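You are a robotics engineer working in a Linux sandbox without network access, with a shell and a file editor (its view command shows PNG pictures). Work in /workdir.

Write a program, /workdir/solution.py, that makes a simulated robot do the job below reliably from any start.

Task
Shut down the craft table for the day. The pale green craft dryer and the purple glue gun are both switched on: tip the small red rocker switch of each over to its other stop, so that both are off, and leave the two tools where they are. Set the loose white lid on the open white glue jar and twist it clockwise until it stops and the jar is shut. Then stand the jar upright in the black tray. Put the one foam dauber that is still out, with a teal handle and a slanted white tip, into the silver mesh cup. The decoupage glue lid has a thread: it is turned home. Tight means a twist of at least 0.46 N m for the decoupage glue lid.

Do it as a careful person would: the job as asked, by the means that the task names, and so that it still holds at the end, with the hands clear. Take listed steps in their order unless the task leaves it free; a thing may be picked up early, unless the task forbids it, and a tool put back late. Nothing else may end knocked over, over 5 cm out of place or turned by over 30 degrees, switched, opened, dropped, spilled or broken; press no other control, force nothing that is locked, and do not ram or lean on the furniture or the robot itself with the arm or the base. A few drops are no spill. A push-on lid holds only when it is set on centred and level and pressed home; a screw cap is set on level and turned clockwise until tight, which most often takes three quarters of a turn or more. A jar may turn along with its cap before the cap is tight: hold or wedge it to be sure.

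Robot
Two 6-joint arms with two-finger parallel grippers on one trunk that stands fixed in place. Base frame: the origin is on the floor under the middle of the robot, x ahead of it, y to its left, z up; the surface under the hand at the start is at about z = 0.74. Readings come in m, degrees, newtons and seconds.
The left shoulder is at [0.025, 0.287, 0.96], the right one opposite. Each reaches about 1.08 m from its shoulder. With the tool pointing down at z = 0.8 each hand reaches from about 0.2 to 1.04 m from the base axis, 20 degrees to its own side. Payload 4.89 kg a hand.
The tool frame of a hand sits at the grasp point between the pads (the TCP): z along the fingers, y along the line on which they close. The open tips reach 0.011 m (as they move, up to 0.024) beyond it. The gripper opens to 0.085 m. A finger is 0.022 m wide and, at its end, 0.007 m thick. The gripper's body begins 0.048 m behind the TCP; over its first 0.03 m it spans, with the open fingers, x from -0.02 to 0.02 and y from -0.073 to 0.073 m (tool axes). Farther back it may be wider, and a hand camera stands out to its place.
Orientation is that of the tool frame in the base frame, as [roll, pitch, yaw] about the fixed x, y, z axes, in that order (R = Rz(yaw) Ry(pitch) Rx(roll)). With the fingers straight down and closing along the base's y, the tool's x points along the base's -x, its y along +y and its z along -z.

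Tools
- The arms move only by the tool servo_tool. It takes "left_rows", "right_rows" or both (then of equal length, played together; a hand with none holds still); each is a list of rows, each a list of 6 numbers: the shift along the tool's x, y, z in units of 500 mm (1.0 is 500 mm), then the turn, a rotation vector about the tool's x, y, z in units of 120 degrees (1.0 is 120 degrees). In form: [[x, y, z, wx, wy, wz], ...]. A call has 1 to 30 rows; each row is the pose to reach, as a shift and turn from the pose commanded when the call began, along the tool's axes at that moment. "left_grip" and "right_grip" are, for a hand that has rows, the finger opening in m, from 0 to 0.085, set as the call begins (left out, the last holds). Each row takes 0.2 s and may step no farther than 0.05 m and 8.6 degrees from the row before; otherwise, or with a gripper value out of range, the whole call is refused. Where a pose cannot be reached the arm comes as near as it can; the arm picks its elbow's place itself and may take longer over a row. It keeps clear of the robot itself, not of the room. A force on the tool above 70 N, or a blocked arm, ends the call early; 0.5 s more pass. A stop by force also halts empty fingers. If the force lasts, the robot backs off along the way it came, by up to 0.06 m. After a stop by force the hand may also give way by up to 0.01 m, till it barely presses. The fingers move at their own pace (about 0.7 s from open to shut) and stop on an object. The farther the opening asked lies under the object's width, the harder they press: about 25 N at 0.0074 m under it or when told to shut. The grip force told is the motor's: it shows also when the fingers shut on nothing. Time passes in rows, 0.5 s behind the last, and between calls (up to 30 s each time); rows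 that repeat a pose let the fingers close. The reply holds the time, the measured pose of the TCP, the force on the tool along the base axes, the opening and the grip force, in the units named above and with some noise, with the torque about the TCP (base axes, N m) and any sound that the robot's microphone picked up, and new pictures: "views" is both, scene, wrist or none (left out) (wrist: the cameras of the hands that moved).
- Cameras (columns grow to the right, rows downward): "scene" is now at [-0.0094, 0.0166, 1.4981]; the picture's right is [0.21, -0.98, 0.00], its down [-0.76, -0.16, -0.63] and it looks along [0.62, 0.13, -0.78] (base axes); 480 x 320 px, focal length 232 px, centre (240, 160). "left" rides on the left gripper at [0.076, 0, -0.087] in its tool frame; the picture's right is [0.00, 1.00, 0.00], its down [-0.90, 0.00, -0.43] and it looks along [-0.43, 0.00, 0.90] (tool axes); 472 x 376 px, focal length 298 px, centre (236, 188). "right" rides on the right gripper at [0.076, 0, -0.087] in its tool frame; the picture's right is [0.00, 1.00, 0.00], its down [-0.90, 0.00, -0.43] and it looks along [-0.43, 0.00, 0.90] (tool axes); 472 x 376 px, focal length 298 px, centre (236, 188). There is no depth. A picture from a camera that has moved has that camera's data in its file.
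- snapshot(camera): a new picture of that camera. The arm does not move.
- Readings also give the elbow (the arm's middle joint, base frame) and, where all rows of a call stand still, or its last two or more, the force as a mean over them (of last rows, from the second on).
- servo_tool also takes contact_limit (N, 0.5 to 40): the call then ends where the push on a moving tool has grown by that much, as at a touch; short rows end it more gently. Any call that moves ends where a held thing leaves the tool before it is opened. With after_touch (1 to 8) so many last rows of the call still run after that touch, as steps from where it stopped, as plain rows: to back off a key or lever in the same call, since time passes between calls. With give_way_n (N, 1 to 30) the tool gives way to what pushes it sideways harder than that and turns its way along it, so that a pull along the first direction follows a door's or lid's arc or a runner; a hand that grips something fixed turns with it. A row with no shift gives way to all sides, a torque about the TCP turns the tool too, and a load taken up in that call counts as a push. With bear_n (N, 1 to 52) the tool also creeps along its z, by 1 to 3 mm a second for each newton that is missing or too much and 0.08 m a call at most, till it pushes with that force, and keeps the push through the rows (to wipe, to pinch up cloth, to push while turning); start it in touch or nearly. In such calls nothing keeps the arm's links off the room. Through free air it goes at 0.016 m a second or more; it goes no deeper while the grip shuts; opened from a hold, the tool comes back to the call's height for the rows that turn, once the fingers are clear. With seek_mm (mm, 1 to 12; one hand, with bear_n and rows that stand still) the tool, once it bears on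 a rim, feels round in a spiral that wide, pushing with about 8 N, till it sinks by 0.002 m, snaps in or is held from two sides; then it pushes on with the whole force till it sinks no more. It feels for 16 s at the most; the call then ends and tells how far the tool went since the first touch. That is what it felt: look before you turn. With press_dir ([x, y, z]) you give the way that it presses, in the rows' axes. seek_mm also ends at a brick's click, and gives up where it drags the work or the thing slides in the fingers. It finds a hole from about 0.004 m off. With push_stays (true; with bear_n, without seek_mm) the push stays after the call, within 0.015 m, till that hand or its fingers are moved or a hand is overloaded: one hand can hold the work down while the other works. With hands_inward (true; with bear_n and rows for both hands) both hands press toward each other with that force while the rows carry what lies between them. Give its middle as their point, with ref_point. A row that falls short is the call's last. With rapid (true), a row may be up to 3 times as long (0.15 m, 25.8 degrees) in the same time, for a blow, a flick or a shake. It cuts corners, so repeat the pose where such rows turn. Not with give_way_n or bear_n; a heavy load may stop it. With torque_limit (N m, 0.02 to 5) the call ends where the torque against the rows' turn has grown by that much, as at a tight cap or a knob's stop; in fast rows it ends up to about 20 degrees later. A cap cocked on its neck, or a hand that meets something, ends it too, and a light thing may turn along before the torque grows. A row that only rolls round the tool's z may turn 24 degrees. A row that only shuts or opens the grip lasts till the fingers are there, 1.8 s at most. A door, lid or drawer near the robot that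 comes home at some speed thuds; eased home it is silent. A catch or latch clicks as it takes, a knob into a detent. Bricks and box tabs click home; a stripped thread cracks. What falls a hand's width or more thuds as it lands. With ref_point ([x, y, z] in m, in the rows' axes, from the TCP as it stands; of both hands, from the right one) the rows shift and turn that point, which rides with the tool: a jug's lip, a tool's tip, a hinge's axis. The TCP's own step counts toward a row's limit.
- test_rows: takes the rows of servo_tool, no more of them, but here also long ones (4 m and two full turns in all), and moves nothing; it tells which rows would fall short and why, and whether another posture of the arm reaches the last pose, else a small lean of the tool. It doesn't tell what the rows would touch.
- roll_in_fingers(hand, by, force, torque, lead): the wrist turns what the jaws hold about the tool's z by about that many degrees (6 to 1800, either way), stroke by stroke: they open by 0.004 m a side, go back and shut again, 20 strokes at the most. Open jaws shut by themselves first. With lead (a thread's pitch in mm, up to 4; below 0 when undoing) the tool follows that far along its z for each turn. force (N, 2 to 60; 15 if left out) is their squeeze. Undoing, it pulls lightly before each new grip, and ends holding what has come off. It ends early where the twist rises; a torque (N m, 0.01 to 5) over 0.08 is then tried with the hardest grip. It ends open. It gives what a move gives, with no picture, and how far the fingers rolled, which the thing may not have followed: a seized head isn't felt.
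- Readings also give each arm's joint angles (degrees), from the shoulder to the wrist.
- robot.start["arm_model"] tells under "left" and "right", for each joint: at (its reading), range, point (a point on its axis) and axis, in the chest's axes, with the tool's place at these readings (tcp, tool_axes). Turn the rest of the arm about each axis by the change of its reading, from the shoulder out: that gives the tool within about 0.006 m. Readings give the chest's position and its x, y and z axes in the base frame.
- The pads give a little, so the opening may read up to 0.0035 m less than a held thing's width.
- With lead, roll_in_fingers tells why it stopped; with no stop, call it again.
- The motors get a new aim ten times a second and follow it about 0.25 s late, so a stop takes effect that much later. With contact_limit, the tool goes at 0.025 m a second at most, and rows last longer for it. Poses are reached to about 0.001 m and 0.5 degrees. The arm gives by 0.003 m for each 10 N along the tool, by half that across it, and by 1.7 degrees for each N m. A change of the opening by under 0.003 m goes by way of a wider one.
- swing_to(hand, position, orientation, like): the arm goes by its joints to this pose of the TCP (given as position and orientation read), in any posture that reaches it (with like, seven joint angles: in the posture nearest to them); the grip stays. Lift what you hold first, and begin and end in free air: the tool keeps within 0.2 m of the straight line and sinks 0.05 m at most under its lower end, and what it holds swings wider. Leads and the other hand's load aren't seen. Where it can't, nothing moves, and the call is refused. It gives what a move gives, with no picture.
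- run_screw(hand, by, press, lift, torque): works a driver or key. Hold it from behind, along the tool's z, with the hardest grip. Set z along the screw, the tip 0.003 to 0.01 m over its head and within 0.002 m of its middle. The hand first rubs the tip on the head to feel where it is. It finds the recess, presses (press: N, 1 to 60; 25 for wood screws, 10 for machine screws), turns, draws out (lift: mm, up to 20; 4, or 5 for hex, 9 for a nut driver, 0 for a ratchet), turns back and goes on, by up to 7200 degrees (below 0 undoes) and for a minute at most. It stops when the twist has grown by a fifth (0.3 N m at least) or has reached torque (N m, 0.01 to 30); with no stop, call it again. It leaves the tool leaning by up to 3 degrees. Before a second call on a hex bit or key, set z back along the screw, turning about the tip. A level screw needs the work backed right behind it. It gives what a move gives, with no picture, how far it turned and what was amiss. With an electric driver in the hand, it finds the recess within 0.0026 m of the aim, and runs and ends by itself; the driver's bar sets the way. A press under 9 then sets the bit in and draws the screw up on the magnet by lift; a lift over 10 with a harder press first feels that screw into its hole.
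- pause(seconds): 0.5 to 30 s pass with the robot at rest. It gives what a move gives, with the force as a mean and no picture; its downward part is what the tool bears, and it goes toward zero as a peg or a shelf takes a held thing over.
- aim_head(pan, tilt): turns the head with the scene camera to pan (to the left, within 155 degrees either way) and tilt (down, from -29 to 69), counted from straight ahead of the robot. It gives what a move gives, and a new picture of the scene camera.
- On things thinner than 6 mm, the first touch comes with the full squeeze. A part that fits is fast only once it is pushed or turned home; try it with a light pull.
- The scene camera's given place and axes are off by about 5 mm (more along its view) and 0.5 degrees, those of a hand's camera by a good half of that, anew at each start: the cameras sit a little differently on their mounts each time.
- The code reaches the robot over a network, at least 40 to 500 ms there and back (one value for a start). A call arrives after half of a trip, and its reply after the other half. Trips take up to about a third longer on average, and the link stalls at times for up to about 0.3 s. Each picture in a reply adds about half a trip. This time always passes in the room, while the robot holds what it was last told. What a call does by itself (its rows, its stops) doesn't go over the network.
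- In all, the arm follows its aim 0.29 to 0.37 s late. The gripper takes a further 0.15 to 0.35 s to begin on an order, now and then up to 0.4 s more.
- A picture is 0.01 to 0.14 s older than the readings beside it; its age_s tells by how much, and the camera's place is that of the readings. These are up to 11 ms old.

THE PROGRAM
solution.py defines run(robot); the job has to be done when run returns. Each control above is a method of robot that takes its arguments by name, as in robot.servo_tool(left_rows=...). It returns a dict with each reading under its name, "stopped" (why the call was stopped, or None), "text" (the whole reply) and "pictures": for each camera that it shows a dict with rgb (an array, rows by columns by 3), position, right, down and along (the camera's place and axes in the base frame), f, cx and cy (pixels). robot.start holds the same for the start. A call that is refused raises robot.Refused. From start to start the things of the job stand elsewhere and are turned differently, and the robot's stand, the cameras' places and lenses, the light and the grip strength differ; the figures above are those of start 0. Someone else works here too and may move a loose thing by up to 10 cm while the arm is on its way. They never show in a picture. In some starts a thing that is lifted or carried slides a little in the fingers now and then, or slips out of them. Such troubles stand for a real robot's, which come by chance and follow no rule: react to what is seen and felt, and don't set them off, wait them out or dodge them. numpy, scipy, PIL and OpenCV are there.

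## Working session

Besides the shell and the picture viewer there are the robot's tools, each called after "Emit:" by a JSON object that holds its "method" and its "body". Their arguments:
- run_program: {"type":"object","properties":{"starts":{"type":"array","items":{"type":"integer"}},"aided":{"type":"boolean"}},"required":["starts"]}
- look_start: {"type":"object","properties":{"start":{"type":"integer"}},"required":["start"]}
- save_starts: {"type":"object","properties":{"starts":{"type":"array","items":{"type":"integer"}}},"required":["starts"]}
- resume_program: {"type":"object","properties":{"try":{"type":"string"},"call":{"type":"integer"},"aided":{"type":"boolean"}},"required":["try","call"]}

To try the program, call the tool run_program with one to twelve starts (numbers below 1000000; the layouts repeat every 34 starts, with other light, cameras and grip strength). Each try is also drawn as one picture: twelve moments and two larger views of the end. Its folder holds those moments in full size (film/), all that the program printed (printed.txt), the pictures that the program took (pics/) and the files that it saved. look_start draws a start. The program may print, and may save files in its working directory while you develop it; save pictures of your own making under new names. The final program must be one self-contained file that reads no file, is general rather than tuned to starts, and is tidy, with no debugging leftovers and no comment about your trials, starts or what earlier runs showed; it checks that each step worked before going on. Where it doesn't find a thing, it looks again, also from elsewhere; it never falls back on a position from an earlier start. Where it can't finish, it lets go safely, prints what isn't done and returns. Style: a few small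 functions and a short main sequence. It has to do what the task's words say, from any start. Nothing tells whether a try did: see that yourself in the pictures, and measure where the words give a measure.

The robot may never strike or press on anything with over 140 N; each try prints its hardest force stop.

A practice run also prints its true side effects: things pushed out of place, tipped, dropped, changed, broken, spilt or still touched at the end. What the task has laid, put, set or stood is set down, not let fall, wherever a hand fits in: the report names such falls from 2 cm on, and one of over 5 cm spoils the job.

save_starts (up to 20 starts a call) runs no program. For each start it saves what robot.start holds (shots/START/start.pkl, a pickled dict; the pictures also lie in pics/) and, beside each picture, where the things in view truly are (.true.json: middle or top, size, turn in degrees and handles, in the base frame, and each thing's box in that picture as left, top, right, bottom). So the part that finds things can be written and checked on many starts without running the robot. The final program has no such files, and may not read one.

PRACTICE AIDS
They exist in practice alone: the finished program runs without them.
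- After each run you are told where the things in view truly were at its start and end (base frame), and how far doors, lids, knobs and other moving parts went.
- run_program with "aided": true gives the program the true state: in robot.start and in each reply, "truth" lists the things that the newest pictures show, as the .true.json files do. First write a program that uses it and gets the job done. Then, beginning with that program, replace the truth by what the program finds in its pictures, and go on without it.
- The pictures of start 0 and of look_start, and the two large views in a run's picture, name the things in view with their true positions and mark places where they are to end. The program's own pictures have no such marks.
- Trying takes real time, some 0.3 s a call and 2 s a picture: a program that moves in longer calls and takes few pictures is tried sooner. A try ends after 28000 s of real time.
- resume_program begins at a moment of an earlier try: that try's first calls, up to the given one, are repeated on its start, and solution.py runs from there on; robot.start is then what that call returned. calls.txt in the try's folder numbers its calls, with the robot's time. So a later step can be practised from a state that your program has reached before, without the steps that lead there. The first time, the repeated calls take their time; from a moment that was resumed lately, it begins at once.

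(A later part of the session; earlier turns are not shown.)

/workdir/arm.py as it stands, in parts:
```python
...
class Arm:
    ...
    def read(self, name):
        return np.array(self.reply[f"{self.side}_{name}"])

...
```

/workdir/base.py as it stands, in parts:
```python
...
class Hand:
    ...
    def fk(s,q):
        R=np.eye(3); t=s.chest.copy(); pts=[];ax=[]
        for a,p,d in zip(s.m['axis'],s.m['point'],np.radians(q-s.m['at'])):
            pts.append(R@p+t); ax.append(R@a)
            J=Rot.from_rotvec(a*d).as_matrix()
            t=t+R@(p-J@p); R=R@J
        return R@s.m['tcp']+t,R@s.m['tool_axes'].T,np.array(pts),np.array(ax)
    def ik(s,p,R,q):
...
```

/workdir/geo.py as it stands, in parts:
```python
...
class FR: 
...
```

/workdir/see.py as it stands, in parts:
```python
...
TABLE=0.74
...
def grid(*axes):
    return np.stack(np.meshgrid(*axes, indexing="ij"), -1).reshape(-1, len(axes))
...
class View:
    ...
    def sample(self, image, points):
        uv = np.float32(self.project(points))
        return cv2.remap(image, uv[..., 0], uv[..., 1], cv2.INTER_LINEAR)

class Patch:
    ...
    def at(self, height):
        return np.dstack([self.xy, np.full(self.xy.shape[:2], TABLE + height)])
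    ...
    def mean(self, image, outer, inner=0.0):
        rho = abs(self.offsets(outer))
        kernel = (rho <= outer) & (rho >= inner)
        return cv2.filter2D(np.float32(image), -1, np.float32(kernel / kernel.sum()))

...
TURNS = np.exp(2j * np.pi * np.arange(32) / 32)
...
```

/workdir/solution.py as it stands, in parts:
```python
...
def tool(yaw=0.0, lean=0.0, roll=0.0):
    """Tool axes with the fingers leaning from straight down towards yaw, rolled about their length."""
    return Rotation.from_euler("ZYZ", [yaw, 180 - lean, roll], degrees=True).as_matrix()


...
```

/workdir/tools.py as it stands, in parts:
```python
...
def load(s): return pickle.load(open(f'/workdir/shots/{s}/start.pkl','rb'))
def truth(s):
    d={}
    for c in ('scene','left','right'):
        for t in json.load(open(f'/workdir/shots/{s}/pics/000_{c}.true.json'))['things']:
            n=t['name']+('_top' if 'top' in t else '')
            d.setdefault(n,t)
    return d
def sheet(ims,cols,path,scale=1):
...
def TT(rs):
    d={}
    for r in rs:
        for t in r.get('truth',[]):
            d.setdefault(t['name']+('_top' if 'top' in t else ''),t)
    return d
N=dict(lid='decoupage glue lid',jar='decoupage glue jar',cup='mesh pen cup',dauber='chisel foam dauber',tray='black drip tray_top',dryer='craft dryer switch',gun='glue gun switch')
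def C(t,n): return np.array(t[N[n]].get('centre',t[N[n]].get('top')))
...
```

View /workdir/v/a.png

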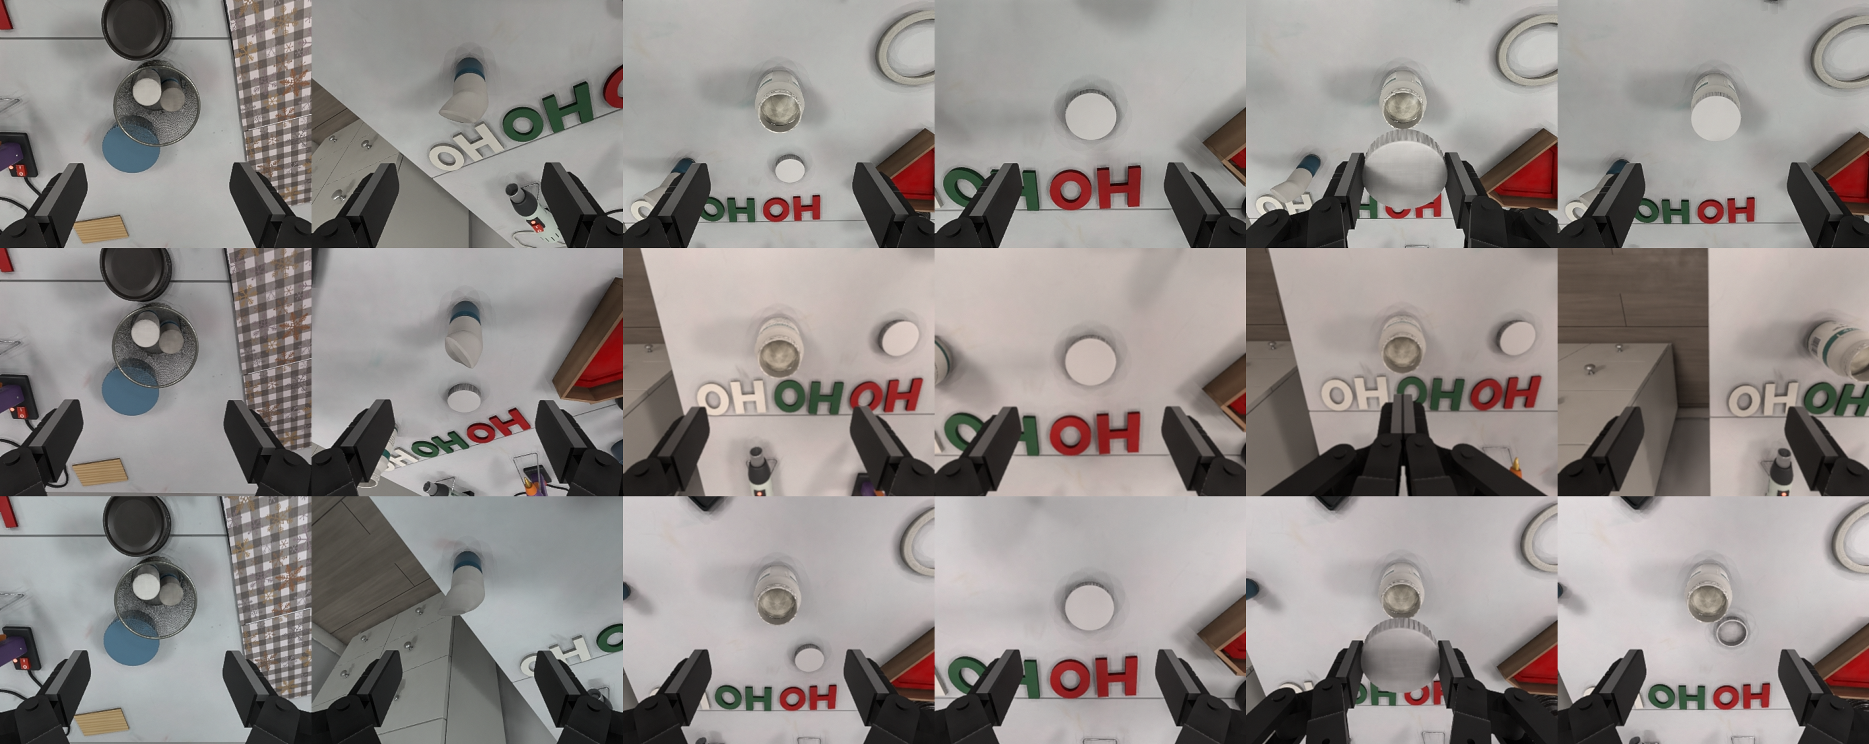

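```bash
cd /workdir && cat >> see.py <<'E'

def climb(score, start, span, steps=9, rounds=4):
    best, span = np.array(start, float), np.array(span, float)
    for _ in range(rounds):
        trials = best + grid(*[np.linspace(-s, s, steps) if s else [0] for s in span])
        values = score(trials)
        best, span = trials[np.argmax(values)], span * 2.5 / (steps - 1)
    return best, values.max()

def mount_error(views, position, axes, tip=0.009, gap=0.0425):
    image = np.sqrt(cv2.GaussianBlur(np.minimum(np.max([v.grey for v in views], 0), 1), (0, 0), 0.8))
    ends = grid([0.011], np.linspace(0.002, 0.006, 8) + gap, [tip])
    flanks = grid(np.linspace(-0.005, 0.006, 8), [gap], [tip])
    edge, outward = np.vstack([ends, flanks]), np.repeat([[0.75, 0, 0.66], [0, -1, 0]], 8, 0)
    edge, outward = (np.vstack([a, a * [1, -1, 1]]) for a in (edge, outward))
    def contrast(shifts, reach):
        outside, inside = (views[-1].sample(image, (edge + e * outward - shifts[:, None]) @ axes.T + position) for e in (reach, -reach))
        return (outside - inside).mean(1)
    rough = climb(lambda s: contrast(s, 0.0012), [0, 0, 0], [0.013] * 3, 21, 1)[0]
    return climb(lambda s: contrast(s, 0.0006), rough, [0.003] * 3)[0]
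E
cat > t5.py <<'E'
from tools import *
from see import *
S2=[2,3,5,8,10,13,19,22]
def pose(r,side): return np.array(r[side+'_position']),Rotation.from_euler('xyz',r[side+'_orientation'],degrees=True).as_matrix()
def data(s): return pickle.load(open(f'/workdir/runs/009_start{s}/data.pkl','rb'))
def mounts(d,**k):
    m={}
    for side in ('left','right'):
        rs=[r for r in d['survey'] if side in r['pictures']]
        m[side]=mount_error([View(r['pictures'][side]) for r in rs],*pose(rs[-1],side),**k)
    return m
def view(r,m):
    side=list(r['pictures'])[0]
    return View(r['pictures'][side],pose(r,side)[1]@m[side])
def fit(v,c,radius,signed):
    ring=np.c_[TURNS.real,TURNS.imag,0*TURNS.real]
    def sc(t):
        a=v.sample(v.grey,t[:,None]+ring*(radius-.0007))-v.sample(v.grey,t[:,None]+ring*(radius+.0007))
        return np.tanh((a if signed else abs(a))/.15).mean(1)
    return climb(sc,c,[.008,.008,0],17,3)
if __name__=='__main__':
  np.set_printoptions(precision=1,suppress=True,linewidth=200)
  E=[];M=[]
  for s in S2:
    d=data(s); m=mounts(d); t=TT([d['lid']]); c=C(t,'lid'); c[2]=.755; M+=list(m.values())
    row=[]
    for k in ('lid','lid2'):
        for mm in ({'left':np.zeros(3),'right':np.zeros(3)},m):
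            row.append((fit(view(d[k],mm),c,.0252,True)[0]-c)[:2]*1000)
    E.append(row); print(s,m[d['side']]*1000,*row)
  print(np.mean(E,0),np.std(E,0),np.mean(M,0)*1000,np.std(M,0)*1000)
E
python3 t5.py
```

```text
2 [ 2.5 -2.4  4.4] [3.3 1.9] [-1.4 -0.4] [2.8 1.7] [-1.2 -0.7]
3 [ 1.2 -0.4  2.8] [0.3 0.6] [-2.2  0.1] [-0.3  0.5] [-2.3  0.1]
5 [ 4.6  1.9 -4.2] [ 0.2 -1.6] [-2.6  0.3] [ 0.8 -1.2] [-2.7  0.6]
8 [ 2.2  1.2 -4.6] [-2.  -1.2] [-2.4  0. ] [-1.7 -0.8] [-2.7  0.4]
10 [ 0.  -2.2  7.1] [0.5 2.9] [-2.7  0.5] [-0.7  3.8] [-2.9  1.3]
13 [ 5.9  0.8 -8.1] [-1.  -2.1] [-2.3 -0.3] [ 3.2 -0.1] [-2.  -0.3]
19 [4.9 1.1 1.8] [ 4.1 -0.7] [-1.7  0.4] [ 4.  -0.6] [-1.4  0.5]
22 [ 1.6 -0.1  1.3] [0.5 0.3] [-1.6  0.3] [0.1 0.4] [-1.9  0.3]
[[ 0.7  0. ]
 [-2.1  0.1]
 [ 1.   0.4]
 [-2.1  0.3]] [[1.9 1.6]
 [0.5 0.3]
 [1.9 1.5]
 [0.6 0.6]] [ 2.4 -0.4 -1.3] [2.1 1.3 4.3]
```

```bash
cd /workdir && sed -i 's/tip=0.009, gap/tip=0.0105, gap/; s/ends = grid(\[0.011\]/ends = grid([0.0083]/; s/np.linspace(-0.005, 0.006, 8)/np.linspace(-0.007, 0.003, 8)/' see.py && python3 t5.py | tail -6 && cat > t6.py <<'E'
from t5 import *
ims=[];prof=[]
for s in S2:
    d=data(s); m=mounts(d); 
    for k,n,h,half in (('jar','jar',.096,.035),('held','lid',None,.035),('on','jar',.102,.035),('cup','cup',.103,.06)):
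        t=TT([d[k]]); c=C(t,n) if N[n] in t else np.zeros(3); v=view(d[k],m)
        if h is None: h=c[2]+.0075-TABLE
        P=Patch(c,half,half/100); im=np.uint8(np.clip(v.sample(v.rgb,P.at(h))*210,0,255))
        r={'jar':.0222,'held':.0252,'on':.0252,'cup':.0455}[k]
        for a in TURNS[::2]: cv2.circle(im,(int(round(100+a.real*r/P.step)),int(round(100+a.imag*r/P.step))),1,(255,0,0),-1)
        ims.append(im)
sheet([ims[i*4+k] for k in range(4) for i in range(8)],8,'v/a.png')
E
python3 t6.py
```

```text
 [-0.1  0.1]
 [ 1.   0.4]
 [ 0.1  0.3]] [[1.9 1.6]
 [0.4 0.3]
 [1.9 1.5]
 [0.5 0.6]] [-0.3 -0.4  0.2] [2.1 1.3 4.3]
```

View /workdir/v/a.png

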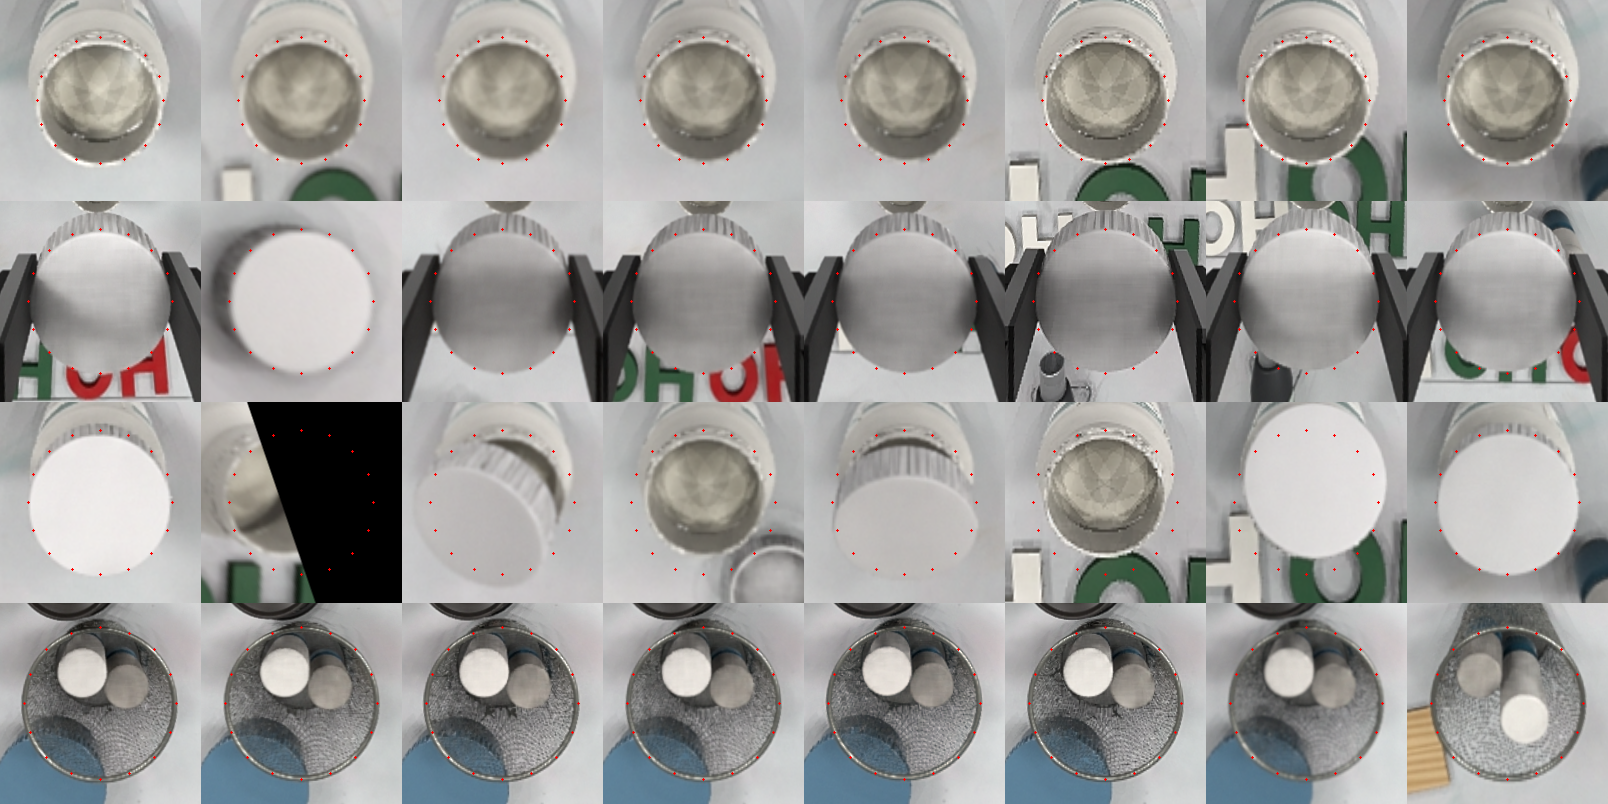

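```bash
cd /workdir
cat > p1_see.py <<'E'
"""Shuts down the craft table: both tools off, the jar shut and in the tray, the dauber in the cup."""
import cv2
import numpy as np
from scipy import ndimage
from scipy.spatial.distance import cdist
from scipy.spatial.transform import Rotation

# Lengths are in metres; a "height" counts from the table top.
TABLE = 0.74
LID_RADIUS, LID_HEIGHT = 0.0252, 0.015
JAR_RADIUS, MOUTH_RADIUS, JAR_HEIGHT, CAPPED_HEIGHT = 0.028, 0.0208, 0.096, 0.101
CUP_RADIUS, CUP_HEIGHT = 0.0455, 0.103
DAUBER_RADIUS, DAUBER_HEIGHT = 0.0155, 0.098
TRAY_SIZE, TRAY_HEIGHT = (0.153, 0.099), 0.016
ROCKER_SIZE = (0.021, 0.013)

UP = np.array([0.0, 0.0, 1.0])
TURNS = np.exp(2j * np.pi * np.arange(32) / 32)


class Setback(Exception):
    """A step did not work out and has to be taken again."""


# ---------------------------------------------------------------- geometry

def grid(*axes):
    return np.stack(np.meshgrid(*axes, indexing="ij"), -1).reshape(-1, len(axes))


def ramp(value, zero, one):
    return np.clip((value - zero) / (one - zero), 0, 1)


def above(place, height):
    return np.array([place[0], place[1], TABLE + height])


def heading(degrees):
    return np.array([np.cos(np.radians(degrees)), np.sin(np.radians(degrees)), 0.0])


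def bearing(vector):
    return np.degrees(np.arctan2(vector[1], vector[0]))


def apart(a, b):
    return np.linalg.norm((a - b)[..., :2], axis=-1)


def level(xy):
    """Complex numbers as level vectors."""
    return np.stack([xy.real, xy.imag, np.zeros(xy.shape)], -1)


def tool(yaw=0.0, lean=0.0, roll=0.0):
    """Tool axes with the fingers leaning from straight down towards yaw, rolled about their length."""
    return Rotation.from_euler("ZYZ", [yaw, 180 - lean, roll], degrees=True).as_matrix()


def climb(score, start, span, steps=13, rounds=4):
    """The best of ever finer grids of trials around a start, and its score."""
    best, span = np.array(start, float), np.array(span, float)
    for _ in range(rounds):
        trials = best + grid(*[np.linspace(-s, s, steps) if s else [0] for s in span])
        values = score(trials)
        best, span = trials[np.argmax(values)], span * 3 / (steps - 1)
    return best, values.max()


# ---------------------------------------------------------------- seeing

class View:
    """A hand camera's picture, balanced on the white table and sorted into colours."""

    def __init__(self, picture):
        self.eye = np.array(picture["position"])
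        self.axes = np.array([picture[key] for key in ("right", "down", "along")])
        self.focal, self.centre = picture["f"], np.array([picture["cx"], picture["cy"]]) - 0.5
        rgb = np.asarray(picture["rgb"], np.float32)
        light = rgb.sum(2)
        rgb = rgb / np.median(rgb[light >= np.percentile(light, 65)], axis=0)
        grey = rgb.mean(2)
        r, g, b = cv2.split(cv2.GaussianBlur(rgb, (0, 0), 0.8) + 0.03)
        across, down = (np.indices(grey.shape)[::-1].T - self.centre).T / self.focal
        clear = np.float32((down < 0.12) | (abs(across) < 0.3) & (down < 0.55))
        self.maps = dict(
            grey=grey, clear=clear,
            bare=cv2.erode(clear * (g > 0.65) * (abs(r / b - 1) < 0.15), np.ones((5, 5))),
            black=ramp(grey, 0.42, 0.3) * ramp(r / g, 1.12, 1.05),
            mesh=ramp(abs(r / b - 1), 0.2, 0.12) * ramp(g, 0.22, 0.3) * ramp(g, 0.88, 0.75),
            cream=ramp(g / b, 1.02, 1.05) * ramp(r / g, 0.97, 1.0) * ramp(r / b, 1.4, 1.25) * ramp(g, 0.3, 0.4),
            blue=ramp(b / r, 1.15, 1.35),
            teal=ramp(b / r, 1.15, 1.35) * ramp(b / g, 1.0, 1.08) * ramp(g / r, 1.1, 1.2) * ramp(g, 0.58, 0.48),
            mint=ramp(2 * g / (r + b), 1.02, 1.04) * ramp(g, 0.55, 0.7),
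            purple=ramp(b / g, 1.15, 1.3) * ramp(r / g, 1.05, 1.15) * ramp(b / r, 0.95, 1.05),
            orange=ramp(r / g, 1.3, 1.5) * ramp(g / b, 1.4, 1.7),
            red=ramp(r / g, 1.6, 2.2) * ramp(g / b, 1.6, 1.35),
            rocker=ramp(r, 0.25, 0.7) * ramp(r / g, 1.0, 1.3), glow=r)

    def sample(self, name, points):
        """A map's values where a two-dimensional array of points appears; zero outside the picture."""
        local = (points - self.eye) @ self.axes.T
        pixel = np.float32(self.centre + self.focal * local[..., :2] / np.maximum(local[..., 2:], 1e-3))
        return cv2.remap(self.maps[name], pixel[..., 0], pixel[..., 1], cv2.INTER_LINEAR)


class Plan:
    """A view redrawn from straight above, true for whatever is at one height."""
    STEP = 0.002

    def __init__(self, view, places, height):
        self.view, self.points = view, places + height * UP

    def get(self, name, shift=0.0):
        return self.view.sample(name, self.points + shift)

    def mean(self, image, outer, inner=0.0):
        reach = np.arange(-round(outer / self.STEP), round(outer / self.STEP) + 1) * self.STEP
        distance = np.hypot(reach, reach[:, None])
        kernel = np.float32((distance <= outer) & (distance >= inner))
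        return cv2.filter2D(image, -1, kernel / kernel.sum())

    def share(self, name, outer, inner=0.0):
        return self.mean(self.get(name), outer, inner)

    def beside(self, image, offset):
        shift = np.float32([[1, 0, offset.imag / self.STEP], [0, 1, offset.real / self.STEP]])
        return cv2.warpAffine(image, shift, image.shape[::-1], flags=cv2.INTER_LINEAR | cv2.WARP_INVERSE_MAP)

    def disc(self, radius):
        """How much of a circle is lighter inside than outside."""
        grey = self.get("grey")
        steps = [self.beside(grey, (radius - 0.002) * t) - self.beside(grey, (radius + 0.002) * t) for t in TURNS]
        return ramp(np.array(steps), 0.01, 0.08).mean(0)

    def rim(self, radius):
        """How much of a circle has an edge along it."""
        dx, dy = (self.get("grey", d) - self.get("grey", -d) for d in 0.0007 * np.eye(3)[:2])
        xx, yy, xy = (ndimage.gaussian_filter(a, 0.5) for a in (dx * dx, dy * dy, dx * dy))
        cos, sin = np.array([xx - yy, 2 * xy]) / (xx + yy + 0.0004)
        along = [self.beside(np.float32(cos * (t * t).real + sin * (t * t).imag), radius * t) for t in TURNS]
        return ramp(np.array(along), 0.1, 0.7).mean(0)


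def like_lid(plan):
    grey = plan.get("grey")
    blotches = plan.mean(abs(grey - plan.mean(grey, 0.006)), 0.017)
    return plan.disc(LID_RADIUS) ** 3 * ramp(blotches, 0.03, 0.015) * ramp(plan.mean(grey, 0.02), 0.7, 0.85)


def like_open_jar(plan):
    hollow = plan.share("grey", 0.026, 0.022) - plan.share("grey", 0.02, 0.016)
    return plan.rim(MOUTH_RADIUS) ** 2 * ramp(plan.share("cream", 0.019), 0.2, 0.6) * ramp(hollow, -0.08, 0.0)


def like_cup(plan):
    return plan.rim(CUP_RADIUS) ** 2 * ramp(plan.share("mesh", 0.042), 0.2, 0.45)


def like_dauber(plan):
    towards = (plan.view.eye - plan.points) * [1, 1, 0]
    front = plan.get("teal", 0.012 * towards / np.linalg.norm(towards + 1e-9, axis=2, keepdims=True))
    return plan.mean(front, 0.014) * ramp(plan.share("blue", 0.045, 0.03), 0.25, 0.08)


def like_tray(plan):
    filled = ramp(plan.share("black", 0.045), 0.6, 0.9)
    return plan.share("black", 0.08) * filled * ramp(plan.share("bare", 0.12, 0.095), 0.15, 0.4)


def like_dryer(plan):
    return plan.share("red", 0.009) * ramp(plan.share("mint", 0.035, 0.015), 0.05, 0.25)


def like_gun(plan):
    return plan.share("purple", 0.03)


# name: (how it looks, at what height, least likeness)
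LOOKS = {
    "dryer": (like_dryer, 0.063, 0.2),
    "gun": (like_gun, 0.09, 0.25),
    "lid": (like_lid, LID_HEIGHT, 0.35),
    "open jar": (like_open_jar, JAR_HEIGHT, 0.3),
    "capped jar": (like_lid, CAPPED_HEIGHT, 0.3),
    "tray": (like_tray, TRAY_HEIGHT / 2, 0.3),
    "cup": (like_cup, CUP_HEIGHT, 0.25),
    "dauber": (like_dauber, 0.018, 0.1),
}


def likeness(views, like, height, middle, reach):
    """Places on the table within reach of a middle, and how much the views agree that the thing is there."""
    span = np.arange(-reach - 0.06, reach + 0.06, Plan.STEP)
    places = above(middle, 0) + level(span[:, None] + 1j * span)
    total = count = 0
    for view in views:
        plan = Plan(view, places, height)
        seen = ramp(plan.share("clear", 0.02), 0.7, 1)
        if seen.any():
            total, count = total + seen * ndimage.maximum_filter(like(plan), 3), count + seen
    return places, total / (count + 0.4) * (apart(places, middle) < reach)


def peak(places, score, least):
    """The middle of the highest peak of a score, or None if it is too low."""
    if score.max() < least:
        return None
    top = places[np.unravel_index(score.argmax(), score.shape)]
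    weight = np.maximum(score - 0.8 * score.max(), 0) * (apart(places, top) < 0.04)
    return np.tensordot(weight, places, 2) / weight.sum()


def fit_outline(view, name, middle, outline, outward, slack, yaw=0.0, turn=0.0):
    """Shifts and turns an outline (complex numbers) until a map falls most steeply across it."""
    def contrast(trials):
        spin = np.exp(1j * np.radians(trials[:, 2:]))
        inner, outer = (view.sample(name, middle + level(trials[:, :2] @ [[1], [1j]] + spin * (outline + e * outward)))
                        for e in (-1, 1))
        return np.tanh((inner - outer) / 0.2).mean(1)
    (x, y, yaw), _ = climb(contrast, [0, 0, yaw], [slack, slack, turn], 17)
    return middle + [x, y, 0], yaw


def fit_circle(view, middle, radius, light=True):
    return fit_outline(view, "grey", middle, radius * TURNS, (0.0006 if light else -0.0006) * TURNS, 0.005)[0]


def fit_rectangle(view, name, middle, size, yaw, turn):
    outward = np.repeat([1, 1j, -1, -1j], 10)
    square = outward * (1 + 1j * np.tile(np.linspace(-0.75, 0.75, 10), 4))
    outline = (square.real * size[0] + 1j * square.imag * size[1]) / 2
    return fit_outline(view, name, middle, outline, outward * size[0] / 25, size[0] / 5, yaw, turn)


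def mount_error(views, position, axes):
    """How far a camera sits from its stated place, judged by where its own open fingertips appear."""
    view = views[-1]
    view.maps["fingers"] = np.sqrt(cv2.GaussianBlur(np.max([v.maps["grey"] for v in views], 0).clip(0, 1), (0, 0), 0.8))
    edge = np.vstack([grid([0.0083], np.linspace(0.0445, 0.0485, 8), [0.0105]),
                      grid(np.linspace(-0.007, 0.003, 8), [0.0425], [0.0105])])
    outward = np.repeat([[0.75, 0, 0.66], [0, -1, 0]], 8, axis=0)
    edge, outward = (np.vstack([a, a * [1, -1, 1]]) for a in (edge, outward))

    def contrast(shifts, reach):
        outer, inner = (view.sample("fingers", position + (edge + e * outward - shifts[:, None]) @ axes.T)
                        for e in (reach, -reach))
        return (outer - inner).mean(1)
    rough, _ = climb(lambda shifts: contrast(shifts, 0.0012), np.zeros(3), [0.014] * 3, 23, 1)
    return climb(lambda shifts: contrast(shifts, 0.0006), rough, [0.003] * 3)[0]
E
cat > t5.py <<'E'
from tools import *
from p1_see import *
S2=[2,3,5,8,10,13,19,22]
def pose(r,side): return np.array(r[side+'_position']),Rotation.from_euler('xyz',r[side+'_orientation'],degrees=True).as_matrix()
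def data(s): return pickle.load(open(f'/workdir/runs/009_start{s}/data.pkl','rb'))
def mounts(rs0):
    m={}
    for side in ('left','right'):
        rs=[r for r in rs0 if side in r['pictures']]
        m[side]=mount_error([View(r['pictures'][side]) for r in rs],*pose(rs[-1],side))
    return m
def view(r,m,side=None):
    side=side or list(r['pictures'])[0]
    v=View(r['pictures'][side]); v.eye=v.eye+pose(r,side)[1]@m[side]; return v
NN={'dryer':'dryer','gun':'dryer','lid':'lid','open jar':'jar','tray':'tray','cup':'cup','dauber':'dauber'}
np.set_printoptions(precision=1,suppress=True,linewidth=200)
E
cat > t6.py <<'E'
from t5 import *
import time
for s in S2:
    d=data(s); m=mounts(d['survey']); t=TT(d['survey']); V=[view(r,m) for r in d['survey']]
    t0=time.time(); o=[]
    for n,k in NN.items():
        P,sc=likeness(V,*LOOKS[n][:2],np.array([.68,0,0]),.62); c=C(t,k)
        if n=='gun': c=c+[0,.221,0]
        j=np.unravel_index(np.argmax(sc*(apart(P,c)>.07)),sc.shape); best=(sc*(apart(P,c)<.04)).max()
        p=peak(P,sc,0)
        o.append(f"{n} {best:.2f}/{sc[j]:.2f} {apart(p,c)*1000:.0f}"+(str(np.round(P[j][:2]*100)) if sc[j]>.6*best else ''))
    print(s,' | '.join(o).replace('0.','.'),round(time.time()-t0))
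print({t['foot_top_z'][0] for s in range(24) for k,t in truth(s).items() if k=='decoupage glue jar'})
E
python3 t6.py
```

```text
2 dryer .63/.00 4 | gun .64/.26 14 | lid .83/.30 1 | open jar .80/.18 1 | tray .63/.09 1 | cup .63/.24 1 | dauber .22/.04 4 15
3 dryer .59/.00 3 | gun .61/.28 4 | lid .83/.28 1 | open jar .74/.20 0 | tray .52/.08 6 | cup .66/.20 1 | dauber .37/.01 3 14
5 dryer .62/.00 5 | gun .62/.27 12 | lid .87/.30 1 | open jar .80/.23 2 | tray .59/.08 4 | cup .54/.18 0 | dauber .14/.03 1 15
8 dryer .66/.00 6 | gun .73/.27 6 | lid .91/.30 1 | open jar .63/.18 2 | tray .53/.41 8[24. 12.] | cup .70/.20 2 | dauber .16/.01 2 13
10 dryer .64/.00 6 | gun .61/.29 2 | lid .83/.29 1 | open jar .72/.13 2 | tray .62/.11 3 | cup .61/.27 1 | dauber .52/.13 1 13
13 dryer .69/.00 4 | gun .73/.26 7 | lid .89/.24 0 | open jar .75/.16 0 | tray .55/.40 9[24. 13.] | cup .63/.21 1 | dauber .09/.02 4 13
19 dryer .34/.00 6 | gun .55/.27 4 | lid .72/.30 2 | open jar .68/.15 1 | tray .67/.09 3 | cup .32/.28 4[48. -7.] | dauber .37/.09 7 14
22 dryer .65/.00 5 | gun .73/.29 10 | lid .83/.19 2 | open jar .64/.17 1 | tray .57/.08 7 | cup .66/.40 2[4. 16.] | dauber .41/.35 2[104.  21.] 14
{0.74}
```

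```bash
cd /workdir && python3 - <<'E'
s=open('p1_see.py').read()
a=s.index('    total = count = 0'); b=s.index('def peak(')
s=s[:a]+'''    scores = []
    for view in views:
        plan = Plan(view, places, height)
        scores.append(ramp(plan.share("clear", 0.02), 0.7, 1) * ndimage.maximum_filter(like(plan), 3))
    return places, np.sort(scores, axis=0)[-3:].mean(0) * (apart(places, middle) < reach)


'''+s[b:]
s=s.replace('ramp(plan.share("bare", 0.12, 0.095), 0.15, 0.4)','ramp(plan.share("bare", 0.12, 0.095), 0.2, 0.5)')
open('p1_see.py','w').write(s)
E
sed -i 's/np.array(\[.68,0,0\]),.62/np.array([.7,0,0]),.55/' t6.py; python3 t6.py; cat > t7.py <<'E'
from t5 import *
ims=[]
for s in S2:
    d=data(s); m=mounts(d['survey']); o=[]
    for k,n,tn in (('jar','open jar','jar'),('held','open jar','jar'),('lid','lid','lid'),('lid2','lid','lid'),('cup','cup','cup'),('dauber','dauber','dauber'),('on','capped jar','jar')):
        v=view(d[k],m); t=TT(d['survey']); c=C(t,tn)
        P,sc=likeness([v],*LOOKS[n][:2],c,.14); p=peak(P,sc,0.01)
        if p is None: o.append(k+' none'); continue
        best=(sc*(apart(P,c)<.02)).max(); other=(sc*(apart(P,c)>.05)).max()
        if n=='open jar': p=fit_circle(v,above(p,JAR_HEIGHT),MOUTH_RADIUS,False)
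        if n=='lid': p=fit_circle(v,above(p,LID_HEIGHT),LID_RADIUS)
        if n=='capped jar': p=fit_circle(v,above(p,.1025),LID_RADIUS)
        o.append(f"{k} {best:.2f}/{other:.2f} {(p-c)[:2]*1000}")
    print(s,' | '.join(o).replace('0.','.'))
E
python3 t7.py
```

```text
2 dryer .50/.00 4 | gun .60/.29 42 | lid .67/.24 1 | open jar .64/.14 1 | tray .51/.06 2 | cup .60/.16 2 | dauber .18/.03 4 10
3 dryer .47/.00 3 | gun .64/.32 39 | lid .67/.26 1 | open jar .59/.15 0 | tray .31/.07 34 | cup .53/.16 1 | dauber .37/.01 7 10
5 dryer .49/.00 6 | gun .62/.30 42 | lid .87/.25 1 | open jar .64/.13 2 | tray .47/.06 4 | cup .53/.15 2 | dauber .07/.02 3 10
8 dryer .53/.00 6 | gun .58/.21 6 | lid 1.00/.34 1 | open jar .29/.14 2 | tray .29/.13 27 | cup .56/.15 2 | dauber .13/.01 2 10
10 dryer .52/.00 6 | gun .67/.32 39 | lid .67/.24 1 | open jar .58/.10 2 | tray .49/.09 6 | cup .65/.15 1 | dauber .69/.11 2 10
13 dryer .55/.00 4 | gun .58/.21 7 | lid 1.00/.27 1 | open jar .60/.13 0 | tray .26/.13 7 | cup .50/.17 1 | dauber .07/.02 4 10
19 dryer .21/.00 7 | gun .44/.29 41[83. 16.] | lid .70/.24 1 | open jar .56/.14 2 | tray .74/.06 2 | cup .16/.13 3[45. -7.] | dauber .38/.13 9 9
22 dryer .52/.00 5 | gun .66/.33 35 | lid .67/.15 2 | open jar .52/.14 1 | tray .26/.07 7 | cup .53/.19 2 | dauber .44/.28 4[104.  21.] 9
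{0.74}
2 jar .88/.06 [ 1.  -.4] | held .75/.06 [ 1.  -.4] | lid 1.00/.09 [ .7 -.5] | lid2 1.00/.06 [ 1.1 -.7] | cup .88/.16 [ 1.2 -.9] | dauber .54/.00 [ 3.9 -1.9] | on .98/.45 [ 1.  -.2]
3 jar 1.00/.21 [.4 .5] | held .98/.25 [.2 .3] | lid 1.00/.09 [-.   .1] | lid2 1.00/.06 [.1 .1] | cup .91/.17 [ .4 -.6] | dauber .44/.00 [ 5.1 -1.1] | on .00/.13 [-76.5 -59.4]
5 jar .98/.18 [.3 .8] | held .92/.17 [.  .5] | lid 1.00/.15 [-.4  .3] | lid2 1.00/.09 [-.3  .7] | cup .91/.26 [ .1 -1.1] | dauber .47/.00 [ 4.5 -3.1] | on .05/.08 [-73.9 -57.7]
8 jar .98/.01 [.1 .6] | held .70/.08 [.1 .7] | lid 1.00/.09 [-.2  .1] | lid2 1.00/.08 [-.4  .4] | cup .90/.25 [-.2 -.2] | dauber .49/.00 [ 4.2 -.7] | on .00/.08 [-71.3  87. ]
10 jar .96/.27 [-.1  1.1] | held .83/.27 [-.1  .9] | lid 1.00/.12 [-.7  .5] | lid2 1.00/.11 [-.6  1.3] | cup .90/.15 [ .1 -.6] | dauber .58/.00 [ 2.8 -1.1] | on .09/.08 [15.2  1.9]
13 jar .84/.21 [.  .2] | held .67/.16 [-.2  . ] | lid 1.00/.10 [-.2 -.3] | lid2 1.00/.06 [ .2 -.3] | cup .90/.21 [ .6 -.5] | dauber .54/.00 [ 4.4 -1. ] | on .00/.08 [-83.4 -89.7]
19 jar .93/.47 [.5 .5] | held .79/.56 [.6 .8] | lid 1.00/.10 [.3 .5] | lid2 1.00/.10 [.7 .5] | cup .85/.24 [-.9 -.3] | dauber .52/.00 [ 3.7 -1.3] | on 1.00/.16 [-6.7  3.2]
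22 jar .90/.08 [.8 .6] | held .71/.00 [.6 .4] | lid 1.00/.09 [.5 .2] | lid2 1.00/.08 [.4 .3] | cup .95/.07 [1.1 .1] | dauber .55/.00 [ 4.4 -.5] | on 1.00/.10 [.5 .3]
```

```bash
cd /workdir && python3 - <<'E'
s=open('p1_see.py').read()
a=s.index('    scores = []'); b=s.index('def peak(')
s=s[:a]+'''    total = count = 0
    for view in views:
        plan = Plan(view, places, height)
        seen = ramp(plan.share("clear", 0.02), 0.7, 1)
        total, count = total + seen * ndimage.maximum_filter(like(plan).clip(0), 3) ** 1.5, count + seen
    return places, (total / (count + 0.3)) ** (1 / 1.5) * (apart(places, middle) < reach)


'''+s[b:]
s=s.replace('ramp(plan.share("bare", 0.12, 0.095), 0.2, 0.5)','ramp(plan.share("bare", 0.12, 0.095), 0.15, 0.35)')
s=s.replace('(like_dauber, 0.018, 0.1)','(like_dauber, 0.024, 0.1)')
open('p1_see.py','w').write(s)
s=open('t6.py').read()
s=s.replace("        if n=='gun'","        if n=='dauber': sc=sc*(apart(P,C(t,'cup'))>.07)\n        if n=='gun'").replace("sc[j]>.6*best","sc[j]>.45*best and n!='gun'")
open('t6.py','w').write(s)
E
python3 t6.py; python3 t7.py | sed 's/.*| dauber/dauber/' | cut -c1-32 | tr '\n' ' '; cat > t4.py <<'E'
from t5 import *
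ims=[]
for s in (5,13,19):
    d=data(s)
    for r in d['survey']: ims.append(list(r['pictures'].values())[0]['rgb'])
sheet(ims,8,'v/a.png',0.5)
E
python3 t4.py
```

```text
2 dryer .68/.00 4 | gun .72/.28 10 | lid .91/.33 1 | open jar .87/.24 1 | tray .69/.10 2 | cup .70/.28 1 | dauber .29/.04 2 10
3 dryer .64/.00 3 | gun .71/.30 6 | lid .91/.32 1 | open jar .82/.24 0 | tray .61/.09 6 | cup .73/.23 1 | dauber .39/.02 2 15
5 dryer .67/.00 5 | gun .71/.29 8 | lid .93/.33 1 | open jar .88/.27 2 | tray .64/.09 4 | cup .60/.21 0 | dauber .16/.03 2 12
8 dryer .72/.00 6 | gun .79/.29 6 | lid .95/.33 1 | open jar .74/.20 2 | tray .62/.50 8[23. 12.] | cup .76/.26 2 | dauber .21/.01 3 13
10 dryer .70/.00 6 | gun .72/.30 4 | lid .91/.32 1 | open jar .79/.20 2 | tray .67/.14 3 | cup .67/.32 1[33.  5.] | dauber .57/.18 1 11
13 dryer .75/.00 4 | gun .79/.29 7 | lid .94/.26 0 | open jar .82/.17 0 | tray .64/.49 8[23. 12.] | cup .69/.29 1 | dauber .12/.02 2 10
19 dryer .41/.00 6 | gun .60/.29 4 | lid .83/.33 2 | open jar .75/.24 1 | tray .70/.11 3 | cup .38/.33 4[48. -7.] | dauber .42/.12 7 11
22 dryer .71/.00 5 | gun .80/.30 10 | lid .91/.21 2 | open jar .71/.24 1 | tray .66/.10 7 | cup .72/.47 2[4. 16.] | dauber .48/.15 1 11
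{0.74}
dauber .44/.00 [ 1.5 -.6] | on . dauber .35/.00 [ 2.9 -.1] | on . dauber .37/.00 [ 2.2 -1.5] | on  dauber .40/.00 [1.8 .4] | on .00 dauber .47/.00 [ .6 -.1] | on .0 dauber .43/.00 [2.1 .3] | on .00 dauber .42/.00 [ 1.6 -.2] | on . dauber .44/.00 [2.3 1. ] | on .8 
```

View /workdir/v/a.png

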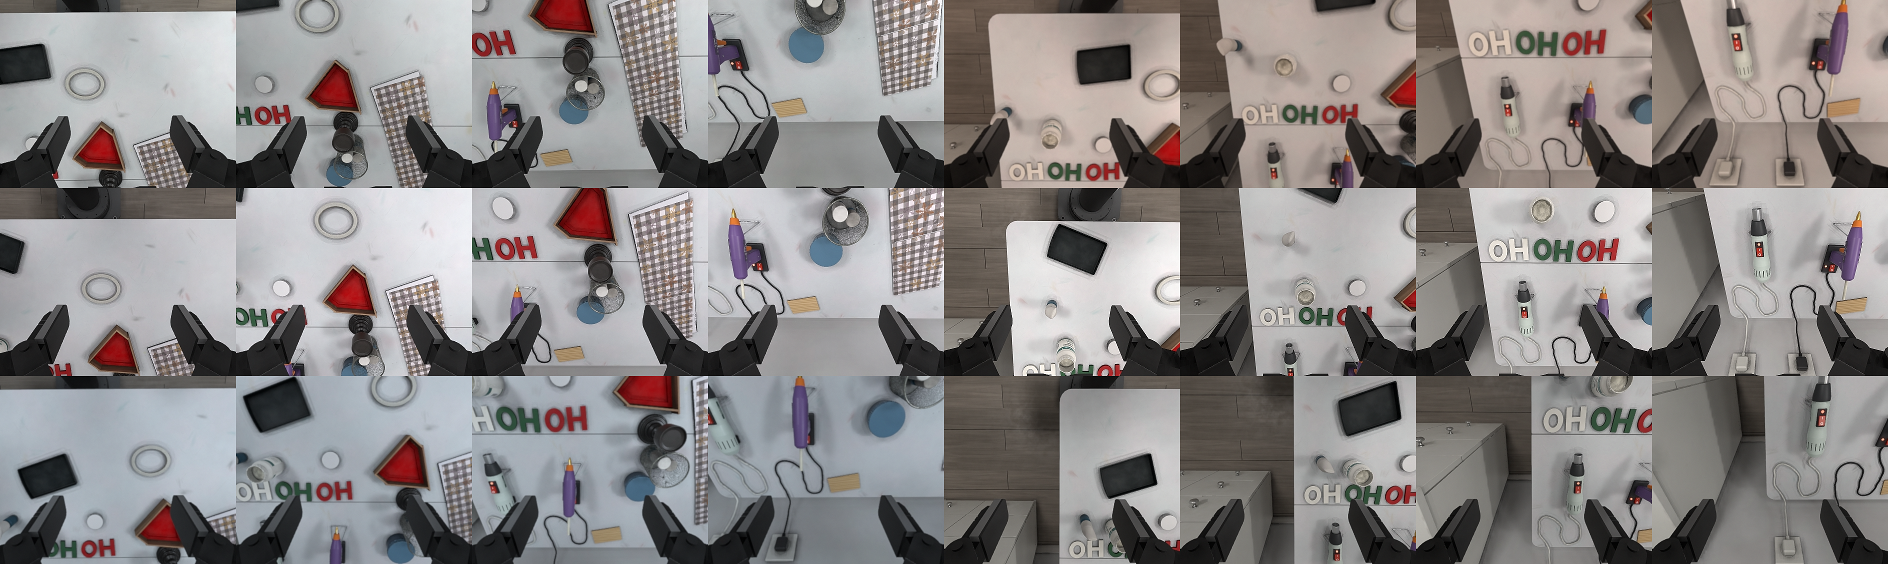

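```bash
cd /workdir && cat > t4.py <<'E'
from geo import *
np.set_printoptions(precision=3,suppress=True,linewidth=200)
h=Hand(FR(0),'right')
q0=h.get('joint angles'); print(h.fk(q0)[0]); print(np.c_[h.fk(q0)[2],h.fk(q0)[3]])
R=tool(60,52,-55); p=np.array([1.027,-.007,.7585])-R[:,2]*.024+[0,0,.008]
q=h.ik(p,R,q0); print(q); print(np.c_[h.fk(q)[2],h.fk(q)[3]])
R=tool(200+180,78,180); q=h.ik(np.array([.55,-.1,.792]),R,[0,10,0,130,40,-90,0]); print(q); print(h.fk(q)[2])
E
python3 t4.py; ls runs/00[4-7]*/pics | grep png | tr '\n' ' '; grep -n "swing\|78" runs/00[5-7]*/solution.py | grep -v "def \|robot.swing\|print" | cut -c1-220
```

```text
[ 0.51  -0.234  1.106]
[[ 0.06  -0.42   0.96   0.     0.     1.   ]
 [ 0.044 -0.283  0.96  -0.113  0.994  0.   ]
 [ 0.044 -0.283  0.96   0.     0.     0.   ]
 [ 0.036 -0.416  1.384 -0.113  0.994  0.   ]
 [ 0.424 -0.372  1.348  0.113 -0.994  0.   ]
 [ 0.41  -0.245  1.348 -0.994 -0.113 -0.002]
 [ 0.509 -0.234  1.248  0.002  0.    -1.   ]]
[  6.4    88.082   0.     17.338 142.642  50.634 -94.865]
[[ 0.06  -0.42   0.96   0.     0.     1.   ]
 [ 0.045 -0.283  0.96  -0.111  0.994  0.   ]
 [ 0.045 -0.283  0.96   0.     0.     0.   ]
 [ 0.481 -0.366  0.974 -0.111  0.994  0.   ]
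 [ 0.857 -0.324  0.87   0.111 -0.994 -0.   ]
 [ 0.843 -0.197  0.87  -0.791 -0.089 -0.605]
 [ 0.961 -0.12   0.869  0.394  0.682 -0.616]]
[ 19.846  33.618   0.    128.842  60.47  -89.851  -0.034]
[[ 0.06  -0.42   0.96 ]
 [ 0.013 -0.29   0.96 ]
 [ 0.013 -0.29   0.96 ]
 [ 0.279 -0.334  1.314]
 [ 0.39  -0.294  0.94 ]
 [ 0.347 -0.174  0.94 ]
 [ 0.419 -0.148  0.822]]
000_left.png 000_right.png 000_scene.png 002_right.png 005_right.png 008_right.png 010_right.png 013_right.png 015_right.png 018_right.png 038_right.png 039_right.png 041_right.png 042_right.png 058_right.png 059_right.png 000_left.png 000_right.png 000_scene.png 001_right.png 002_right.png 004_right.png 005_right.png 006_right.png 009_right.png 014_right.png 016_right.png 017_right.png 017_scene.png 018_left.png 019_left.png 022_left.png 023_left.png 024_left.png 026_right.png 027_left.png 028_right.png 030_right.png 031_left.png 032_left.png 033_left.png 035_left.png 036_left.png 041_left.png 043_left.png 044_left.png 045_left.png 051_left.png 052_left.png 053_left.png 055_left.png 056_left.png 057_left.png 058_left.png 060_left.png 061_left.png 062_left.png 063_left.png 065_left.png 066_right.png 068_right.png 081_left.png 089_left.png 091_left.png 093_left.png 095_left.png 099_left.png 100_left.png 102_left.png 103_left.png 105_left.png 106_left.png 108_left.png 109_left.png 110_left.png 111_left.png 113_left.png 114_left.png 115_left.png runs/005_start0/solution.py:67:    J=np.array([0.677,-0.19,0.782]); R=tool(225+180,78,180); p=J-0.005*R[:,2]
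runs/005_start0/solution.py:70:    Rr.swing(a+0.25*UP,R,q)
runs/007_start0/solution.py:63:    J=np.array([0.678,-0.191,0.814]); R=tool(-130,0)
```

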